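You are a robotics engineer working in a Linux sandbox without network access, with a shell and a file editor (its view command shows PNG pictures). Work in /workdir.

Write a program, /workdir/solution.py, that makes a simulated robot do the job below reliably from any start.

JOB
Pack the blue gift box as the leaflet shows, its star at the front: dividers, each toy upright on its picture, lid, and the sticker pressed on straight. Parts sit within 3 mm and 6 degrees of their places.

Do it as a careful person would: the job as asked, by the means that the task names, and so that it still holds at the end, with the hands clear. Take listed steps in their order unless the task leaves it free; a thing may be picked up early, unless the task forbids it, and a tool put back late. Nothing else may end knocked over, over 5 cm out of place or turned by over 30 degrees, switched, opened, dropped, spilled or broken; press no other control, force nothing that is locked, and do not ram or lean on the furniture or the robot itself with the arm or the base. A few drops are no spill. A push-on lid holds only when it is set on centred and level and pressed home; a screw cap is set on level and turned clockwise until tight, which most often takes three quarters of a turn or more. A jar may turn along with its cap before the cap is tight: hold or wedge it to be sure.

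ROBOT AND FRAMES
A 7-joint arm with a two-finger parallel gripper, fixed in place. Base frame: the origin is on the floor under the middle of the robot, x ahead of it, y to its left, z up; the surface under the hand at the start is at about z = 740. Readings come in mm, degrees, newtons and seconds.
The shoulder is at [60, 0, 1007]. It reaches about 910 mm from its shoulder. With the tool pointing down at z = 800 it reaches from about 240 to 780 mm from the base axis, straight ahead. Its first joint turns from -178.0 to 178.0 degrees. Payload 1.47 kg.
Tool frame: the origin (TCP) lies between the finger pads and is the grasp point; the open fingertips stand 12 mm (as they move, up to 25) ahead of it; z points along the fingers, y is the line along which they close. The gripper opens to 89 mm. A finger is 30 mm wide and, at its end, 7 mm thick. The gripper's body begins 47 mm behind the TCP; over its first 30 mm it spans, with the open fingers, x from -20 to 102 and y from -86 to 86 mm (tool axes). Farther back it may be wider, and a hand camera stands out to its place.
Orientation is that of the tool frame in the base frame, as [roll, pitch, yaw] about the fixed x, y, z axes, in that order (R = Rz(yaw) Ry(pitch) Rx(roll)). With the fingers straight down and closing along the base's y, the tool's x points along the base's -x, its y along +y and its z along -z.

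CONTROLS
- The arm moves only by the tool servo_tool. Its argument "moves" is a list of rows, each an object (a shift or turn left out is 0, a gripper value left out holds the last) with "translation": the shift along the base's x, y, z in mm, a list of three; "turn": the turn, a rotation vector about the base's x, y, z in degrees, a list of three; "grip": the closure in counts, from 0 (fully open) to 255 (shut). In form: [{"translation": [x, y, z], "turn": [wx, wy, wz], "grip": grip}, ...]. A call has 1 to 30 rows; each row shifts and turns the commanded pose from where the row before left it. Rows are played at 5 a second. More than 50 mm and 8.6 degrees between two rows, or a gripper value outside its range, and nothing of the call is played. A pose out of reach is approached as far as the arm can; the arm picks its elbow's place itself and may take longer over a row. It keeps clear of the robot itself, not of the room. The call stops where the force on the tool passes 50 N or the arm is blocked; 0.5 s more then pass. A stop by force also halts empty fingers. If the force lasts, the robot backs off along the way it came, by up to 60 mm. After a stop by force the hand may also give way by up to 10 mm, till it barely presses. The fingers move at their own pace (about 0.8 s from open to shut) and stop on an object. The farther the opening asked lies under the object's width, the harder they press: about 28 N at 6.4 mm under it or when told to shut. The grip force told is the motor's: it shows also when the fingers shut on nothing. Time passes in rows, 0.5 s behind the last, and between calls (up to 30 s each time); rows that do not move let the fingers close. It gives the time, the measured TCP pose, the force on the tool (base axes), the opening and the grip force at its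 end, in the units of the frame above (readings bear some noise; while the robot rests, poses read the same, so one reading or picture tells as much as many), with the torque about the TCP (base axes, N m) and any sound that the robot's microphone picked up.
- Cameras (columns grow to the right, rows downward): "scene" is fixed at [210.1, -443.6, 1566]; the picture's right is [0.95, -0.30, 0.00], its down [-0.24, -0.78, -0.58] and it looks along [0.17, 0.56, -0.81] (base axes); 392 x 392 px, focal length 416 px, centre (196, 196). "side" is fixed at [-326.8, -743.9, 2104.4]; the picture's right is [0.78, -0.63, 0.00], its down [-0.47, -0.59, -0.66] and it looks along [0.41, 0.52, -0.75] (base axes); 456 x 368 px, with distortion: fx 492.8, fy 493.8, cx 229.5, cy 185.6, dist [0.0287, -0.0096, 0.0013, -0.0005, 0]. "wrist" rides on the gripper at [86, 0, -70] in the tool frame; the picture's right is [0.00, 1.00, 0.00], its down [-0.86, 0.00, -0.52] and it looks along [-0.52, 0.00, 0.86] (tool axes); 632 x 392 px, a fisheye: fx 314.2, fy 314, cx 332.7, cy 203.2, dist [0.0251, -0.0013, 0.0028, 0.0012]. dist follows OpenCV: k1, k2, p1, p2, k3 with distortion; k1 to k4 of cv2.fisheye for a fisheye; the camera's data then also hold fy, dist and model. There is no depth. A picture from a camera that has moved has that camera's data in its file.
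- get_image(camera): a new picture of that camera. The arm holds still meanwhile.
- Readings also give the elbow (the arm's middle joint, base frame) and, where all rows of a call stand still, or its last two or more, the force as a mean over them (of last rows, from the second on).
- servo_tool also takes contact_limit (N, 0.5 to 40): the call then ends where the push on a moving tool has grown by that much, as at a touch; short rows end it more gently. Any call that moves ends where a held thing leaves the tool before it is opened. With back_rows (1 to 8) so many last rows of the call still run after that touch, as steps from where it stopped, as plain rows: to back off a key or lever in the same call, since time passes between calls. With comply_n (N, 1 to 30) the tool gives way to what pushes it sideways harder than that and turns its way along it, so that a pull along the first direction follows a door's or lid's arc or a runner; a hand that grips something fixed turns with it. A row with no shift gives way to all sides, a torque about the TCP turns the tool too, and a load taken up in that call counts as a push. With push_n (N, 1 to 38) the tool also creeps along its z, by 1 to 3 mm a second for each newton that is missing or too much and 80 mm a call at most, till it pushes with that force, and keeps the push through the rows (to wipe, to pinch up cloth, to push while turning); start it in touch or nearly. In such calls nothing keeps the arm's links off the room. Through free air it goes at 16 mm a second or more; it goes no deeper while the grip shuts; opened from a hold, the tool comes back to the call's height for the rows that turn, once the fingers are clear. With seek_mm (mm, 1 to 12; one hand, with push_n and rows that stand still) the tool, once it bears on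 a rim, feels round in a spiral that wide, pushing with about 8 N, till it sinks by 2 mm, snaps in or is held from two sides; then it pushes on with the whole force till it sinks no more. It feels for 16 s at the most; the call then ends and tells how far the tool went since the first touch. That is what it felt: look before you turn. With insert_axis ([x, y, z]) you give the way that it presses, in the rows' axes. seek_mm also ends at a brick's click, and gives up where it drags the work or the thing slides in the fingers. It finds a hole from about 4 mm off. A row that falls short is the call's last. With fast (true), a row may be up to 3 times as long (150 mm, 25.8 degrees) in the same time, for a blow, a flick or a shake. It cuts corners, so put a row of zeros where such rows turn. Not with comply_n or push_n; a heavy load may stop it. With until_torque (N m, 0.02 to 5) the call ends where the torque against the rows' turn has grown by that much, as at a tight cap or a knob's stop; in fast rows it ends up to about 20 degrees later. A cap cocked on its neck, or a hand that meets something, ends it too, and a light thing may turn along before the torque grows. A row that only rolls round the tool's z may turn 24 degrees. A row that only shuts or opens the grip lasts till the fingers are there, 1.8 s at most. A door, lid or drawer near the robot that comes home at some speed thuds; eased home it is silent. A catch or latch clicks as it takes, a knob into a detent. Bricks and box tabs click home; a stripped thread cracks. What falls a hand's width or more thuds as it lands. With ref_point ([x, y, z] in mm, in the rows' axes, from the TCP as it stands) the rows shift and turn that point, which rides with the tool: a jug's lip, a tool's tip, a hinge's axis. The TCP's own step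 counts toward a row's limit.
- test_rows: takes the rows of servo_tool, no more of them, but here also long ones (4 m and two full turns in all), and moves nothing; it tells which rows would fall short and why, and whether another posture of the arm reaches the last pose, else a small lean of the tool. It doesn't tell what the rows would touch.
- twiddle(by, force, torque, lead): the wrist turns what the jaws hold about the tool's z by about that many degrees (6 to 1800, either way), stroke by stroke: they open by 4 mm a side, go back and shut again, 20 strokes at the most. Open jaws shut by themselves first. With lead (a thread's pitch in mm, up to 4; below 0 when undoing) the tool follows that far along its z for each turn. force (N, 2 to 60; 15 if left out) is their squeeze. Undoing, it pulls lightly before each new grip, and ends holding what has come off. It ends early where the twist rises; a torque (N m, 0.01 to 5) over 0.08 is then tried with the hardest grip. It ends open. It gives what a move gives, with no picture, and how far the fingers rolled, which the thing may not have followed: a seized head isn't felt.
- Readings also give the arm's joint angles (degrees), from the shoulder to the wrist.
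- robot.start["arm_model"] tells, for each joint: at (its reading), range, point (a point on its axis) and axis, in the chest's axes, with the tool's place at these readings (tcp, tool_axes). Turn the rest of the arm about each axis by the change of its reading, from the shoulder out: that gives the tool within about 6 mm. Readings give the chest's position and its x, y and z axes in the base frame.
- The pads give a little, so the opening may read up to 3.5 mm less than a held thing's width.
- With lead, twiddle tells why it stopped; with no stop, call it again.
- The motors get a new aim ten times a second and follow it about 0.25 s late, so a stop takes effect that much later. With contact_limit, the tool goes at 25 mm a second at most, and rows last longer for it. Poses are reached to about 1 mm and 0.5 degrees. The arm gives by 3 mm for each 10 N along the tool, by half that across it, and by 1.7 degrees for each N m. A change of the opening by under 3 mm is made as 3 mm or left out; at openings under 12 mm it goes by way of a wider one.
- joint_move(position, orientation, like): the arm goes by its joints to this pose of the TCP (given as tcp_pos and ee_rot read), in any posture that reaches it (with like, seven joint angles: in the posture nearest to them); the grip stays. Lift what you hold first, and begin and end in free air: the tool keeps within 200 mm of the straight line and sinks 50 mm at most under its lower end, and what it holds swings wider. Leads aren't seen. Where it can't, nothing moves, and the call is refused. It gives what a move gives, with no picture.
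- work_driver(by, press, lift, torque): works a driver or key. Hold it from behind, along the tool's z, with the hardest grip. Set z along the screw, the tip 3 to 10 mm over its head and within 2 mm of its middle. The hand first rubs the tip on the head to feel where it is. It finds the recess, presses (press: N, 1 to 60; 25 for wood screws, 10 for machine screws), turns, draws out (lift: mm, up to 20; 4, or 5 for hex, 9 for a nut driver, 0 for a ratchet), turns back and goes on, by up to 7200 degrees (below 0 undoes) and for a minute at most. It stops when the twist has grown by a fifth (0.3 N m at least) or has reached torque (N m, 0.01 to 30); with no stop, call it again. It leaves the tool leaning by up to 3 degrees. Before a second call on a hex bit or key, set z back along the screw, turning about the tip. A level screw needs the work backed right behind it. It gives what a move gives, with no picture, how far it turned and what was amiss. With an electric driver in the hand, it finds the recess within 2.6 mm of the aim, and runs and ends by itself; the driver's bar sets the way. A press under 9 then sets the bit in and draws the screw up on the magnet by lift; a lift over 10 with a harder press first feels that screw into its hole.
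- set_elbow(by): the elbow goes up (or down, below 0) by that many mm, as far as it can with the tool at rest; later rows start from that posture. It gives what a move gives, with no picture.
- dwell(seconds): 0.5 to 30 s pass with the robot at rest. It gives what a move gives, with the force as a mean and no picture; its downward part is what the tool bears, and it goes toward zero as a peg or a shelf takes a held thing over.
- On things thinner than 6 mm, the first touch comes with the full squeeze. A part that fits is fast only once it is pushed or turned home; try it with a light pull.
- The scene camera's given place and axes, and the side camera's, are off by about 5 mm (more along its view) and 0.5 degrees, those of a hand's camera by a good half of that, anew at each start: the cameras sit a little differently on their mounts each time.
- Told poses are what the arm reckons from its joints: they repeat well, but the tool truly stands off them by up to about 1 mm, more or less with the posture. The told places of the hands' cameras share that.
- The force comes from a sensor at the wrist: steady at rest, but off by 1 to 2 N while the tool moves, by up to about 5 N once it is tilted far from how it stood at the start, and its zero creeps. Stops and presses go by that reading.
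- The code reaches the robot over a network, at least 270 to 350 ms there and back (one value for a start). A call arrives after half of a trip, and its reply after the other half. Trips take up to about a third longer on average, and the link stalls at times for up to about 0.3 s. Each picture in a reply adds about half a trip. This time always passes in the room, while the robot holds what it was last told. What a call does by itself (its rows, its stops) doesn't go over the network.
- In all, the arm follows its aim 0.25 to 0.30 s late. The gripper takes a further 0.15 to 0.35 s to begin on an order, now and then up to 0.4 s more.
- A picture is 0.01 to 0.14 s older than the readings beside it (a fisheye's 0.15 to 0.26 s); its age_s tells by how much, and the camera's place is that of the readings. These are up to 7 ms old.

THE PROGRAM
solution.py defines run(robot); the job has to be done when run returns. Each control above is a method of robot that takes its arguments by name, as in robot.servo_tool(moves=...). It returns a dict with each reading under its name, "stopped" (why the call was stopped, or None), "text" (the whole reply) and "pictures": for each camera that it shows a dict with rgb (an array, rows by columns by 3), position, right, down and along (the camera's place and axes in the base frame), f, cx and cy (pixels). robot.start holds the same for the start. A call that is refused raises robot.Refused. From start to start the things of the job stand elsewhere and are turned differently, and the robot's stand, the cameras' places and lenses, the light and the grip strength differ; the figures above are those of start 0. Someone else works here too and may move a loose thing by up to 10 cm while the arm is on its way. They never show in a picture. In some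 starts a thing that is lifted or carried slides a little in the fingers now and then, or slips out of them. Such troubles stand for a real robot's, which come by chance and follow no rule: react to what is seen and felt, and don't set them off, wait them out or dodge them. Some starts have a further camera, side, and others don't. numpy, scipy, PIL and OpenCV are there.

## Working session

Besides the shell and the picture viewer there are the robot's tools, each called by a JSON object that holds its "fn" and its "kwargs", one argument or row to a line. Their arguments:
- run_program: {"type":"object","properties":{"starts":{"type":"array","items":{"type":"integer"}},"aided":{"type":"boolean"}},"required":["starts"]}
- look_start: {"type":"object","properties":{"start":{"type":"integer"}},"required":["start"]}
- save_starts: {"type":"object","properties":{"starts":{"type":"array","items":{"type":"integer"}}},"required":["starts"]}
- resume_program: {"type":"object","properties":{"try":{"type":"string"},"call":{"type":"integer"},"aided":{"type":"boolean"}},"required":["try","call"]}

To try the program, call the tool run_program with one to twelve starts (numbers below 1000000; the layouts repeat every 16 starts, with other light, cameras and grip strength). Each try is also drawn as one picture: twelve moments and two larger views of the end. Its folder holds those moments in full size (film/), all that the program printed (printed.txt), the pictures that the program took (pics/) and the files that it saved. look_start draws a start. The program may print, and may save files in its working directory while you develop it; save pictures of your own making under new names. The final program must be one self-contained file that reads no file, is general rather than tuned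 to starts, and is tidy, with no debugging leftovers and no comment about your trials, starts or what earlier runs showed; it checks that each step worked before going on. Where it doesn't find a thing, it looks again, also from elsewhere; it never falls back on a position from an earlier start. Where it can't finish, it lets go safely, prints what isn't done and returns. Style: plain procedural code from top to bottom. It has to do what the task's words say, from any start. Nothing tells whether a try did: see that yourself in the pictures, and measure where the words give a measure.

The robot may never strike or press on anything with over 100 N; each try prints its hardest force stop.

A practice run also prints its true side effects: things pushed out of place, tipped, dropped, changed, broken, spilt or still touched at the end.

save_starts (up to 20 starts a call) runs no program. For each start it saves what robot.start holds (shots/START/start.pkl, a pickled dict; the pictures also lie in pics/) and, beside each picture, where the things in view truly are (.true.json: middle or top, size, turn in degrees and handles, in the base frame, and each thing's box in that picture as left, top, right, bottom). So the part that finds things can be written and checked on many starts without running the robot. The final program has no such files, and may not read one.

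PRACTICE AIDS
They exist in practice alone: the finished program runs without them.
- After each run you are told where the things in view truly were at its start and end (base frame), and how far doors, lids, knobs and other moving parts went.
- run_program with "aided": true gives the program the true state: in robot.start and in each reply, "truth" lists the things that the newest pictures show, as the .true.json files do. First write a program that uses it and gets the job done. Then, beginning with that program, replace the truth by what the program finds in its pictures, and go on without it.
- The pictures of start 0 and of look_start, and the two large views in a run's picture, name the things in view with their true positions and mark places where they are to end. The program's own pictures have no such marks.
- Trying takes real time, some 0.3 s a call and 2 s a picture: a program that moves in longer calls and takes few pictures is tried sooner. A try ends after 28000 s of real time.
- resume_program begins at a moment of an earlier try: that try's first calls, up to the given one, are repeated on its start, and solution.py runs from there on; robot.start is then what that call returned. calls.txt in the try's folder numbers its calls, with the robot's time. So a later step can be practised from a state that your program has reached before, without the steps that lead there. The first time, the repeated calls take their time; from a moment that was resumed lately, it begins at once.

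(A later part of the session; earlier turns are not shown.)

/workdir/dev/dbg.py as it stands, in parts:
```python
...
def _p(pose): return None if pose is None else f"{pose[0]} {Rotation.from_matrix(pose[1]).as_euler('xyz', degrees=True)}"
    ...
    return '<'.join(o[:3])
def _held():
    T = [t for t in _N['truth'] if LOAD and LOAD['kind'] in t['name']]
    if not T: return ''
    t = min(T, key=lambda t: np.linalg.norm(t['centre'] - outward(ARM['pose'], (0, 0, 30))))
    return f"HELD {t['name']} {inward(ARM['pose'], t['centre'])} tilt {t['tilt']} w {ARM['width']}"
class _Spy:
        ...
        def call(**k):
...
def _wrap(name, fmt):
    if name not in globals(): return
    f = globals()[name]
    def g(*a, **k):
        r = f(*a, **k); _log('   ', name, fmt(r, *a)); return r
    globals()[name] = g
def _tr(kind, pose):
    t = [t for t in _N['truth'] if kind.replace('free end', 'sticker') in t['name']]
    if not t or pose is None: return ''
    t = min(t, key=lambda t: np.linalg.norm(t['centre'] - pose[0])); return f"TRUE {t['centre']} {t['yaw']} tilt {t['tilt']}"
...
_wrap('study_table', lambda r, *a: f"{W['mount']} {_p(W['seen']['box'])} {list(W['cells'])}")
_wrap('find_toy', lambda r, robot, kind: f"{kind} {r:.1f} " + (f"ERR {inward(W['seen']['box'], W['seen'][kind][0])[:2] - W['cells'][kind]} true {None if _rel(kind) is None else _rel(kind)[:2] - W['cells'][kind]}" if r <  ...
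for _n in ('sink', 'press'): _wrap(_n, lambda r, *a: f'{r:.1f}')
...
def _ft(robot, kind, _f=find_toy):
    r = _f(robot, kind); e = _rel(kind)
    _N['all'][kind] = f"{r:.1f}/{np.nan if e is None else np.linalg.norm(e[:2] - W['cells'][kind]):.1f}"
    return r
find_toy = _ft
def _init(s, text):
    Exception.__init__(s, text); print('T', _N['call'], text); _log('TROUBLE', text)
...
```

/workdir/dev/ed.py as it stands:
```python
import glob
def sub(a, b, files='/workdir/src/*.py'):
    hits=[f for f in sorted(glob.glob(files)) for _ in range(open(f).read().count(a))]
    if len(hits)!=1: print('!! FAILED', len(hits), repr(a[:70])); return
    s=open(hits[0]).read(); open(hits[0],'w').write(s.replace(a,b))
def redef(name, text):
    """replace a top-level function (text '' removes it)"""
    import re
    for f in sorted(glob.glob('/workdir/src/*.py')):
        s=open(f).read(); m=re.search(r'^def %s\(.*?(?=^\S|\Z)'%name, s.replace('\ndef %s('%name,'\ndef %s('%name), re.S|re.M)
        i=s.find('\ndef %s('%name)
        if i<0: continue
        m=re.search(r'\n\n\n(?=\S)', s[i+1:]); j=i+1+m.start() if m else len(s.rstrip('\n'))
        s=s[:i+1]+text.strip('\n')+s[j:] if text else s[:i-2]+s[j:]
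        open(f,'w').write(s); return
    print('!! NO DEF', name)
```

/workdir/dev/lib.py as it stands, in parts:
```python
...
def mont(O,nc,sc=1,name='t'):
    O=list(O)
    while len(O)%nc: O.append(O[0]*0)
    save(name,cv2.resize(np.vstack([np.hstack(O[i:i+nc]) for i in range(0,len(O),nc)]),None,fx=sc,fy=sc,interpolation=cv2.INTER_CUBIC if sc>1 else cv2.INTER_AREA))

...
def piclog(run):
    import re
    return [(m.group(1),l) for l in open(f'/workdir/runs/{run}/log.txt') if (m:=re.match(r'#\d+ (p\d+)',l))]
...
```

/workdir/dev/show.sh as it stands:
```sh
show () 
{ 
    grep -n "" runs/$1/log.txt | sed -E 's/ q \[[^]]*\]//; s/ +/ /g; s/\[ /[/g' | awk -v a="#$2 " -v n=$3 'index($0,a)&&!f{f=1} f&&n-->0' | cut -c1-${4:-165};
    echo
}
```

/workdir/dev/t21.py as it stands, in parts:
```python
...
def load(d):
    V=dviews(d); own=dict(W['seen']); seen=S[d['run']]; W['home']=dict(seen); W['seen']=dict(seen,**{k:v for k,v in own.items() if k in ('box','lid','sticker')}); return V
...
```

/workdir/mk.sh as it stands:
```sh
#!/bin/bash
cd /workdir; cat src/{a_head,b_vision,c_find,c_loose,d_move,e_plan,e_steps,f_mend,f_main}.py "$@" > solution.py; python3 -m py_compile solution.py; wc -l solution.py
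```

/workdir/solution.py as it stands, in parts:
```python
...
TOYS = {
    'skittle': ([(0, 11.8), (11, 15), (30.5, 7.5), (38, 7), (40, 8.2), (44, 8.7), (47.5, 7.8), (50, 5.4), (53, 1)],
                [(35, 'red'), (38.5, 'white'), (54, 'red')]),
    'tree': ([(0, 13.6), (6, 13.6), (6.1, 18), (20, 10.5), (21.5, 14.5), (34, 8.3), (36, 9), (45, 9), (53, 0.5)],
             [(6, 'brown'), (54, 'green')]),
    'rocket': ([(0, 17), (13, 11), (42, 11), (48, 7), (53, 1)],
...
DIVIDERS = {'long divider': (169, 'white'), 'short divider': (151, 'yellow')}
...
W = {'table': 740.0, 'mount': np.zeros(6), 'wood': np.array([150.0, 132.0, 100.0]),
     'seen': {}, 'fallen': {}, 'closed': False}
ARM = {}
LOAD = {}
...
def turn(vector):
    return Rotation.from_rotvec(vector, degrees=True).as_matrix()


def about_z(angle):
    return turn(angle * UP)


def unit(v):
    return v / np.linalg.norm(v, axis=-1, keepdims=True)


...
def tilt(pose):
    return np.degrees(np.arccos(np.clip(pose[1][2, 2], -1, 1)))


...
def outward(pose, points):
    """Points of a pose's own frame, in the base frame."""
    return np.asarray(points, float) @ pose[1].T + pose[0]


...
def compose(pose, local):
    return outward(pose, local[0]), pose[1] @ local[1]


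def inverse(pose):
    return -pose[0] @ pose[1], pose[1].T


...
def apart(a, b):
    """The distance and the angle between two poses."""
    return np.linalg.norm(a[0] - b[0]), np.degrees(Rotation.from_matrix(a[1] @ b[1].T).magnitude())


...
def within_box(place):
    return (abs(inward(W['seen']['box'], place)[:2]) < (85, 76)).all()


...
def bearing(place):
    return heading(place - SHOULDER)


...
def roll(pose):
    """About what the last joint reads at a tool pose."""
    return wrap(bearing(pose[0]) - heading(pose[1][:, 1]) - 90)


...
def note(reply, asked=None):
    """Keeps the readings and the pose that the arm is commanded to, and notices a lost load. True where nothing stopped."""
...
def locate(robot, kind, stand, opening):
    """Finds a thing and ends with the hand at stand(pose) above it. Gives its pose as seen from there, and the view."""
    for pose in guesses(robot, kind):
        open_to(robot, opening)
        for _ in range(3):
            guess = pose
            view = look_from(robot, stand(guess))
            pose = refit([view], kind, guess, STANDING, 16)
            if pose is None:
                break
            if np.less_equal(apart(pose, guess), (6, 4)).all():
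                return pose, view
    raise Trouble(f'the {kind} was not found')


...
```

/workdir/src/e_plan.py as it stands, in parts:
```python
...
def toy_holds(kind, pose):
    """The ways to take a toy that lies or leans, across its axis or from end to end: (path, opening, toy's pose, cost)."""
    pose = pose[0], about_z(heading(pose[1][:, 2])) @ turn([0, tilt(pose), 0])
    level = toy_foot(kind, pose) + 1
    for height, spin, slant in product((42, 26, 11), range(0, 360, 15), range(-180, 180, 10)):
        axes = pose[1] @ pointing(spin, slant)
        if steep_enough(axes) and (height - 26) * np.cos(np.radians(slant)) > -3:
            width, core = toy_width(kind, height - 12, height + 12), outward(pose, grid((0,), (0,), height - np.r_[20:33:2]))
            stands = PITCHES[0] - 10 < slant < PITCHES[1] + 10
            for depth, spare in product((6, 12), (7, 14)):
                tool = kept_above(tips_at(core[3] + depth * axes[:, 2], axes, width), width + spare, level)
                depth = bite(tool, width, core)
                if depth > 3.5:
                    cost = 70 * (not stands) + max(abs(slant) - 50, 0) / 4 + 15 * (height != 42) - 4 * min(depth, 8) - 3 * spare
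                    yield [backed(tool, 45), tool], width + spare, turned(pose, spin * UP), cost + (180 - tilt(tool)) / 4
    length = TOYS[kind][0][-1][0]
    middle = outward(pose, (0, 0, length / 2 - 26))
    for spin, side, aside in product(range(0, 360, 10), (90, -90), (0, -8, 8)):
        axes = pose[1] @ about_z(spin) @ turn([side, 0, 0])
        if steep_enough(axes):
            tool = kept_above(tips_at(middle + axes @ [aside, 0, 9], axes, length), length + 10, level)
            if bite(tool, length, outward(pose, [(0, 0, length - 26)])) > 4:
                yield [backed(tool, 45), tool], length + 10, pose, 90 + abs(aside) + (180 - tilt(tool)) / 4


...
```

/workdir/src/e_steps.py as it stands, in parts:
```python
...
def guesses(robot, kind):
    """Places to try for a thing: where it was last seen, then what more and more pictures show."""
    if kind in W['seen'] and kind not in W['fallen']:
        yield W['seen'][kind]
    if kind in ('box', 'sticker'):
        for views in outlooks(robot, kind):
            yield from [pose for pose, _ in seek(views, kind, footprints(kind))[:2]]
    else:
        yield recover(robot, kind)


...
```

View /workdir/v/t.png

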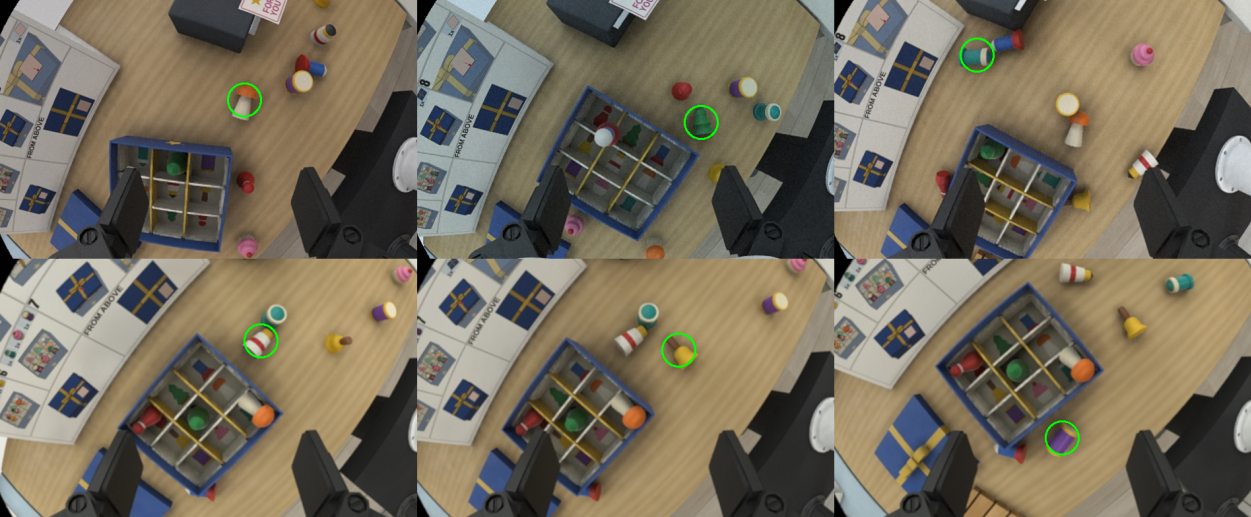

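```bash
cd /workdir/dev; python3 - <<'E'
from ed import *
sub("cost = 70 * (not stands)","cost = 100 * (not stands)"); sub("pose, 90 + abs(aside)","pose, 120 + abs(aside)")
sub("""    if kind in W['seen'] and kind not in W['fallen']:
        yield W['seen'][kind]
""","""    if kind in W['seen'] and kind not in W['fallen']:
        yield W['seen'][kind]
    elif kind in DIVIDERS and kind in W['home']:
        yield W['home'][kind]
""")
sub("""            if np.less_equal(apart(pose, guess), (6, 4)).all():
                return pose, view
""","""            if np.less_equal(apart(pose, guess), (6, 4)).all():
                W['fallen'].discard(kind)
                return pose, view
""")
D='/workdir/dev/dbg.py'
sub("def _held():","def _nm(k): return ('long' if DIVIDERS[k][0] > 160 else 'short') + ' divider' if k in DIVIDERS else k.replace('free end', 'sticker')\ndef _held():",D)
sub("LOAD and LOAD['kind'] in t['name']","LOAD and _nm(LOAD['kind']) in t['name']",D)
sub("if kind.replace('free end', 'sticker') in t['name']","if _nm(kind) in t['name']",D)
sub("""_wrap('find_toy', lambda r, robot, kind: f"{kind} {r:.1f} " +""","""_wrap('find_toy', lambda r, robot, kind: f"{kind} {(r := np.linalg.norm(r)):.1f} " +""",D)
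sub("""    _N['all'][kind] = f"{r:.1f}/""","""    if 1.6 < np.linalg.norm(r) < 8: print('A', kind, f"{np.linalg.norm(r):.1f}/{np.nan if e is None else np.linalg.norm(e[:2] - W['cells'][kind]):.1f}")
    _N['all'][kind] = f"{np.linalg.norm(r):.1f}/""",D)
sub("def _init(s, text):","""def _se(robot, kind, _f=search):
    P = _f(robot, kind); c = outward(P, (0, 0, -18 if kind in DIVIDERS else 22 if kind == 'lid' else 0))
    t = min([t for t in _N['truth'] if _nm(kind) in t['name']], key=lambda t: np.linalg.norm(t['centre'] - c), default=None)
    print('S', _N['call'], kind, 'box' * int(within_box(c)), f"z{c[2] - W['table']:.0f} t{tilt(P):.0f}", t and f"e{np.linalg.norm(t['centre'] - c):.0f} t{t['tilt']}")
    return P
search = _se
def _bh(holds, around, _f=best_hold):
    h = _f(holds, around)
    if h: print(f" H c{h[3]:.0f} o{h[1]:.0f} lean{180 - tilt(h[0][1]):.0f} z{compose(inverse(h[0][1]), h[2])[1][2, 2]:.1f}")
    return h
best_hold = _bh
_wrap('any_pose', lambda r, v, kind, place: f"{kind} {place} -> {_p(r[0])} {r[1]:.2f}")
def _init(s, text):""",D)
E
cat > drop.py <<'E'


# ======== practice: forced drops
_DONE = set()
def carry(robot, pose, _f=carry):
    kind = LOAD['kind']
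    if 'rng' not in globals(): globals()['rng'] = np.random.default_rng(int(robot.start['pictures']['wrist']['rgb'].sum()))
    if kind in _DONE or kind not in DROP or kind in W['fallen'] or kind == 'sticker': return _f(robot, pose)
    _DONE.add(kind)
    if rng.uniform() > CHANCE: return _f(robot, pose)
    start = ARM['aim']; part = rng.uniform(0.05, 1.0) ** 0.8
    spin = bearing(pose[0]) - bearing(start[0]) - roll(pose) + roll(start)
    rel = Rotation.from_matrix(about_z(-spin) @ pose[1] @ start[1].T).as_rotvec(degrees=True)
    mid = start[0] + part * (pose[0] - start[0]), turn(np.append(rng.normal(0, 8 if kind in TOYS else 2, 2), 0)) @ about_z(spin * part) @ turn(rel * part) @ start[1]
    d = unit(pose[0] - start[0]) * 20
    _f(robot, (mid[0] - 3 * d, mid[1]))
    robot.servo_tool(moves=[{'translation': d.tolist(), 'grip': 60}] * 5)
    note(robot.servo_tool(moves=[{'grip': 255}]))
E
cat > x4.py <<'E'
DROP = list(TOYS); CHANCE = 0.6
def close_lid(robot): raise SystemExit
E
cat > x5.py <<'E'
DROP = list(DIVIDERS); CHANCE = 1.0
def pack_toy(robot, kind): raise SystemExit
E
sed -i 's/    except Trouble as e: print(.GAVE UP., e)/    except Trouble as e: print("GAVE UP", e)\n    except SystemExit: pass/' dbg.py; tail -6 dbg.py; cd ..; ./mk.sh dev/drop.py dev/x4.py dev/dbg.py; python3 -m pyflakes solution.py 2>&1 | head
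```

```text
def run(robot):
    t = time.process_time()
    try: _run(_Spy(robot))
    except Trouble as e: print("GAVE UP", e)
    except SystemExit: pass
    finally: print('cpu', round(time.process_time() - t), 'pics', _N['pic'])
1801 solution.py
python3.13: No module named pyflakes
```

{"fn": "run_program", "kwargs": {
  "starts": [217,218],
  "aided": true
}}

```text
start 217: the program ran to its end; ended at 964 s after 497 calls; force stops 0; side effects: none; picture: runs/035_start217/film.png
truly, at the start (base frame, mm): toy gift box middle [493.0, 156.0, 771.0], turned -84.0 degrees; long divider middle [333.0, 382.0, 763.0], turned -91.0 degrees; short divider middle [299.0, 382.0, 763.0], turned -91.0 degrees; long divider middle [401.0, 380.0, 763.0], turned -91.0 degrees; short divider middle [367.0, 381.0, 763.0], turned -91.0 degrees; wooden skittle middle [318.0, -296.0, 766.0], turned 100.0 degrees; wooden tree middle [405.0, -73.0, 766.0], turned -84.0 degrees; wooden rocket middle [362.0, 242.0, 766.0], turned 109.0 degrees; wooden bell middle [313.0, 169.0, 766.0], turned 150.0 degrees; wooden lighthouse middle [592.0, 294.0, 766.0], turned 68.0 degrees; wooden toadstool middle [491.0, -67.0, 766.0], turned 15.0 degrees; wooden drum middle [585.0, -16.0, 763.0], turned 92.0 degrees; wooden cupcake middle [356.0, 13.0, 766.0], turned 94.0 degrees; wooden tower middle [296.0, -158.0, 766.0], turned -62.0 degrees; ribboned lid middle [520.0, 432.0, 762.0], turned 92.0 degrees; gift sticker middle [538.0, -145.0, 816.0], turned -82.0 degrees
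truly, at the end (base frame, mm): toy gift box middle [495.0, 163.0, 771.0], turned -83.0 degrees; long divider middle [520.0, 166.0, 762.0], turned -83.0 degrees; short divider middle [492.0, 191.0, 762.0], turned -173.0 degrees; long divider middle [471.0, 160.0, 762.0], turned -83.0 degrees; short divider middle [499.0, 136.0, 762.0], turned -173.0 degrees; wooden skittle middle [318.0, -296.0, 766.0], turned 100.0 degrees; wooden tree middle [507.0, 102.0, 770.0], turned -77.0 degrees; wooden rocket middle [551.0, 114.0, 770.0], turned 31.0 degrees; wooden bell middle [313.0, 169.0, 766.0], turned 150.0 degrees; wooden lighthouse middle [592.0, 294.0, 766.0], turned 68.0 degrees; wooden toadstool middle [491.0, -67.0, 766.0], turned 15.0 degrees; wooden drum middle [585.0, -16.0, 763.0], turned 92.0 degrees; wooden cupcake middle [356.0, 13.0, 766.0], turned 94.0 degrees; wooden tower middle [296.0, -158.0, 766.0], turned -62.0 degrees; ribboned lid middle [520.0, 432.0, 762.0], turned 92.0 degrees; gift sticker middle [538.0, -145.0, 816.0], turned -82.0 degrees
T 186 the rocket slipped out of the fingers
S 212 rocket  z13 t98 e2 t98
 H c14 o36 lean2 z0.2
S 251 rocket  z13 t96 e1 t98
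 H c28 o36 lean46 z-0.6
S 290 rocket  z27 t1 e1 t0
T 328 the tree slipped out of the fingers
S 354 tree box z31 t0 e1 t0
T 357 the tree was not found
S 388 tree box z31 t2 e1 t0
T 391 the tree was not found
S 422 tree box z30 t2 e2 t0
T 425 the tree was not found
S 456 tree box z31 t2 e1 t0
T 459 the tree was not found
S 490 tree box z31 t1 e2 t0
T 493 the tree was not found
Not done: toys, lid, sticker, because the tree was not found.
cpu 118 pics 93

start 218: the program ran to its end; ended at 1322 s after 678 calls; force stops 0; side effects: none; picture: runs/035_start218/film.png
truly, at the start (base frame, mm): toy gift box middle [327.0, 506.0, 771.0], turned 53.0 degrees; long divider middle [2.0, 618.0, 763.0], turned -55.0 degrees; short divider middle [-25.0, 598.0, 763.0], turned -55.0 degrees; long divider middle [58.0, 657.0, 763.0], turned -55.0 degrees; short divider middle [30.0, 637.0, 763.0], turned -55.0 degrees; wooden skittle middle [455.0, 76.0, 766.0], turned 45.0 degrees; wooden tree middle [571.0, 207.0, 766.0], turned -154.0 degrees; wooden rocket middle [460.0, 415.0, 766.0], turned -117.0 degrees; wooden bell middle [403.0, 314.0, 766.0], turned -69.0 degrees; wooden lighthouse middle [483.0, 352.0, 766.0], turned 127.0 degrees; wooden toadstool middle [274.0, 340.0, 766.0], turned -173.0 degrees; wooden drum middle [108.0, 407.0, 763.0], turned -103.0 degrees; wooden cupcake middle [330.0, 266.0, 766.0], turned -22.0 degrees; wooden tower middle [436.0, 247.0, 766.0], turned -173.0 degrees; ribboned lid middle [150.0, 739.0, 762.0], turned -45.0 degrees; gift sticker middle [596.0, 446.0, 816.0], turned -66.0 degrees
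truly, at the end (base frame, mm): toy gift box middle [326.0, 509.0, 771.0], turned 54.0 degrees; long divider middle [306.0, 523.0, 762.0], turned -126.0 degrees; short divider middle [310.0, 487.0, 762.0], turned -36.0 degrees; long divider middle [346.0, 494.0, 762.0], turned -126.0 degrees; short divider middle [342.0, 531.0, 762.0], turned -36.0 degrees; wooden skittle middle [455.0, 76.0, 766.0], turned 45.0 degrees; wooden tree middle [571.0, 207.0, 766.0], turned -154.0 degrees; wooden rocket middle [398.0, 526.0, 770.0], turned -6.0 degrees; wooden bell middle [403.0, 314.0, 766.0], turned -69.0 degrees; wooden lighthouse middle [483.0, 352.0, 766.0], turned 127.0 degrees; wooden toadstool middle [274.0, 340.0, 766.0], turned -173.0 degrees; wooden drum middle [108.0, 407.0, 763.0], turned -103.0 degrees; wooden cupcake middle [330.0, 266.0, 766.0], turned -22.0 degrees; wooden tower middle [436.0, 247.0, 766.0], turned -173.0 degrees; ribboned lid middle [150.0, 739.0, 762.0], turned -45.0 degrees; gift sticker middle [596.0, 446.0, 816.0], turned -66.0 degrees
T 186 the rocket slipped out of the fingers
T 275 the rocket was not found
T 363 the rocket was not found
solution.py:1738: UserWarning: Gimbal lock detected. Setting third angle to zero since it is not possible to uniquely determine all angles.
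  r = f(*a, **k); _log('   ', name, fmt(r, *a)); return r
S 475 rocket  z173 t16 e184 t0
 H c12 o36 lean12 z-1.0
T 482 the fingers missed the rocket
T 571 the rocket was not found
T 670 the rocket was not found
Not done: toys, lid, sticker, because the rocket was not found.
cpu 172 pics 160
```

```bash
cd /workdir; source dev/show.sh; show 035_start217 354 12 200; show 035_start218 186 60 200 | grep -v "^[0-9]*: #" 
```

```text
471:#354 p055 views_about<search<recover 
472: any_pose tree [506.9 102.5 770.5] -> [507.1 102.6 771. ] [0. -0.1 0. ] 0.56
473: #355 696s grip<open_to<locate [503.6, 115.9, 896.1] F [0.4, 0.6, 0.3] w 59.7
474: #356 698s move<travel<locate [514.8, 37.4, 857.5] F [0.3, 0.9, 0.2] w 59.7
475:#357 p056 locate<find_toy<pack_toy 
476: refit tree None d None q 0.20 TRUE [507.0, 102.0, 770.0] -77.0 tilt 0
477:TROUBLE the tree was not found
478: #358 700s grip<open_to<let_go [514.9, 37.5, 857.6] F [0.4, 0.7, 0.4] w 69.4
479: #359 701s move<lift<let_go [514.8, 37.7, 885.3] F [0.1, 0.7, 0.2] w 69.4
480: #360 703s move<lift<let_go [514.9, 37.4, 935.1] F [0.3, 0.7, 0.1] w 69.4
481: #361 704s grip<open_to<locate [515.4, 37.6, 935.6] F [0.4, 0.8, 0.3] w 59.7
482: #362 706s move<travel<locate [515.2, 37.9, 857.8] F [0.6, 0.7, 0.4] w 59.7

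256:TROUBLE the rocket slipped out of the fingers
263:#193 p026 locate<find_box<recover 
264: refit box [325.6 508. 739.6] [0. 0. 54.8] d [-1.2 -0.4 0. ] q 1.00 TRUE [326.0, 509.0, 771.0] 54.0 tilt 0
268:#197 p027 views_about<outlooks<search 
271:#200 p028 views_about<outlooks<search 
274:#203 p029 views_about<outlooks<search 
275: any_pose rocket [483. 357. 765.6] -> [480.6 354.2 769.3] [-2. 41. 135.2] -0.08
276: any_pose rocket [231. 486. 765.6] -> [222. 488.9 772.6] [29.1 39.3 43.7] -0.08
277: any_pose rocket [423. 531. 765.6] -> [369.5 535.4 767.9] [-2.2 14.2 171.3] -0.25
278: any_pose rocket [234. 513. 765.6] -> [251.7 448.8 766.9] [-39.7 56.9 -23.5] -0.09
279: any_pose rocket [315. 594. 765.6] -> [235.9 514.4 784.9] [114.7 6.8 172.7] 0.10
280: any_pose rocket [423. 504. 765.6] -> [412.7 490.7 780.1] [-1.5 70.7 -92.4] -0.08
281: any_pose rocket [348.8 557.6 765.6] -> [318.6 576.1 772.7] [6.5 0. 0. ] -0.03
284:#206 p030 survey<outlooks<search 
287:#209 p031 survey<outlooks<search 
290:#212 p032 survey<outlooks<search 
293:#215 p033 survey<outlooks<search 
296:#218 p034 survey<outlooks<search 
299:#221 p035 survey<outlooks<search 
300: any_pose rocket [228. 489. 765.6] -> [218.6 485.1 784.7] [-156.9 37.7 43. ] 0.30
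301: any_pose rocket [477. 351. 765.6] -> [464.4 358.7 786.1] [8.8 39.5 179.4] -0.12
302: any_pose rocket [459. 78. 765.6] -> [460.7 60.3 757.2] [-160.2 49.5 136.4] 0.11
303: any_pose rocket [261. 465. 765.6] -> [221.9 493.8 774.3] [-172.5 75.9 95.7] 0.11
304: any_pose rocket [330. 270. 765.6] -> [308.3 188.7 802.4] [8.9 24.4 131.8] -0.07
305: any_pose rocket [336. 621. 765.6] -> [275. 573.3 798.9] [170.7 21.7 -43.3] 0.24
306: any_pose rocket [348.8 557.6 765.6] -> [407. 569.1 771. ] [131.2 74.7 -69.1] -0.00
310:#225 p036 views_about<search<recover 
314:#229 p037 views_about<search<recover 
```

```bash
cd /workdir/dev; cat > pp.py <<'E'
from lib import *
# usage: pp.py run call [call...]: the first picture at or after each call
run=sys.argv[1]; L=[(int(l[1:].split()[0]),p) for p,l in piclog(run)]; O=[]
for c in sys.argv[2:]:
    c,p=[x for x in L if x[0]>=int(c)][0]; im=pickle.load(open(f'/workdir/runs/{run}/{p}.pkl','rb'))['pictures']['wrist']['rgb'].copy(); cv2.putText(im,f'{c} {p}',(5,20),0,.6,(255,255,0),2); O.append(im)
mont(O,2 if len(O)<5 else 3,1 if len(O)<5 else 0.7)
E
python3 pp.py 035_start218 195 200 205 214
```

```text
(no output)
```

View /workdir/v/t.png

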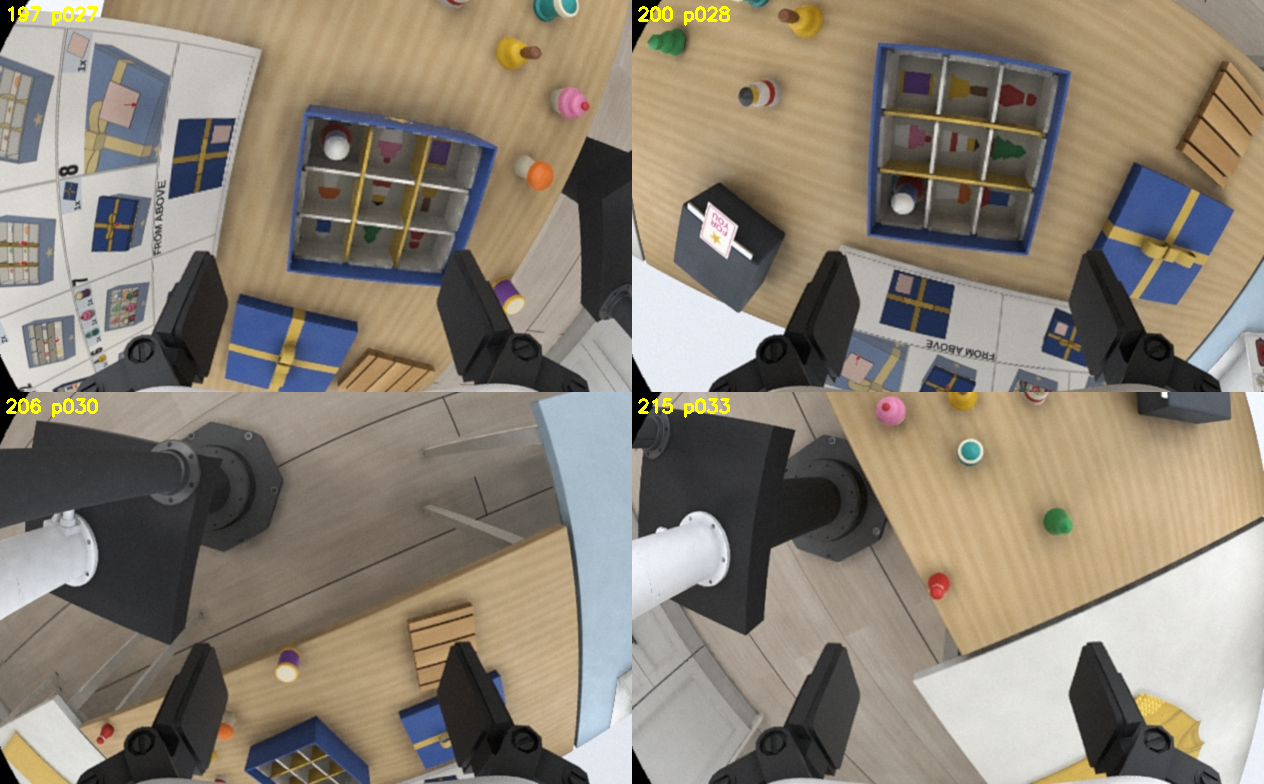

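```bash
cd /workdir; ls; wc -l src/*.py dev/*.py; cat mk.sh
```

```text
__pycache__
common_x.py
dev
ex1.py
ex2.py
ex3.py
ex4.py
ex5.py
ex6.py
ex7.py
mk.sh
mont.py
pics
runs
shots
solution.py
src
src_bak1
src_bak2
src_bak3
start0
truth_tab.py
v
    83 src/a_head.py
   321 src/b_vision.py
   209 src/c_find.py
    97 src/c_loose.py
   149 src/d_move.py
   146 src/e_plan.py
   474 src/e_steps.py
    38 src/f_main.py
   158 src/f_mend.py
    11 dev/c1.py
    15 dev/c2.py
    16 dev/c3.py
    57 dev/cal0.py
   106 dev/dbg.py
    18 dev/drop.py
    16 dev/ed.py
    16 dev/f1.py
    10 dev/f2.py
    11 dev/f3.py
     9 dev/f4.py
    38 dev/f5.py
    25 dev/f6.py
     5 dev/judge.py
     9 dev/k1.py
    20 dev/k2.py
    24 dev/k3.py
    46 dev/lib.py
     1 dev/m.py
    18 dev/m1.py
    24 dev/m2.py
    35 dev/m3.py
    12 dev/mo.py
     6 dev/pp.py
     8 dev/pv.py
    13 dev/t1.py
     5 dev/t10.py
    22 dev/t11.py
    22 dev/t12.py
     6 dev/t13.py
    40 dev/t14.py
    12 dev/t15.py
    63 dev/t16.py
    13 dev/t17.py
    21 dev/t18.py
    14 dev/t19.py
    21 dev/t2.py
    18 dev/t20.py
    27 dev/t21.py
    19 dev/t22.py
    16 dev/t3.py
    10 dev/t4.py
    13 dev/t5.py
    17 dev/t6.py
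    47 dev/t7.py
    11 dev/t8.py
    14 dev/t9.py
    18 dev/tr.py
     6 dev/v1.py
    57 dev/vis.py
     9 dev/x1.py
    65 dev/x2.py
    23 dev/x3.py
     2 dev/x4.py
     2 dev/x5.py
  2857 total
#!/bin/bash
cd /workdir; cat src/{a_head,b_vision,c_find,c_loose,d_move,e_plan,e_steps,f_mend,f_main}.py "$@" > solution.py; python3 -m py_compile solution.py; wc -l solution.py
```

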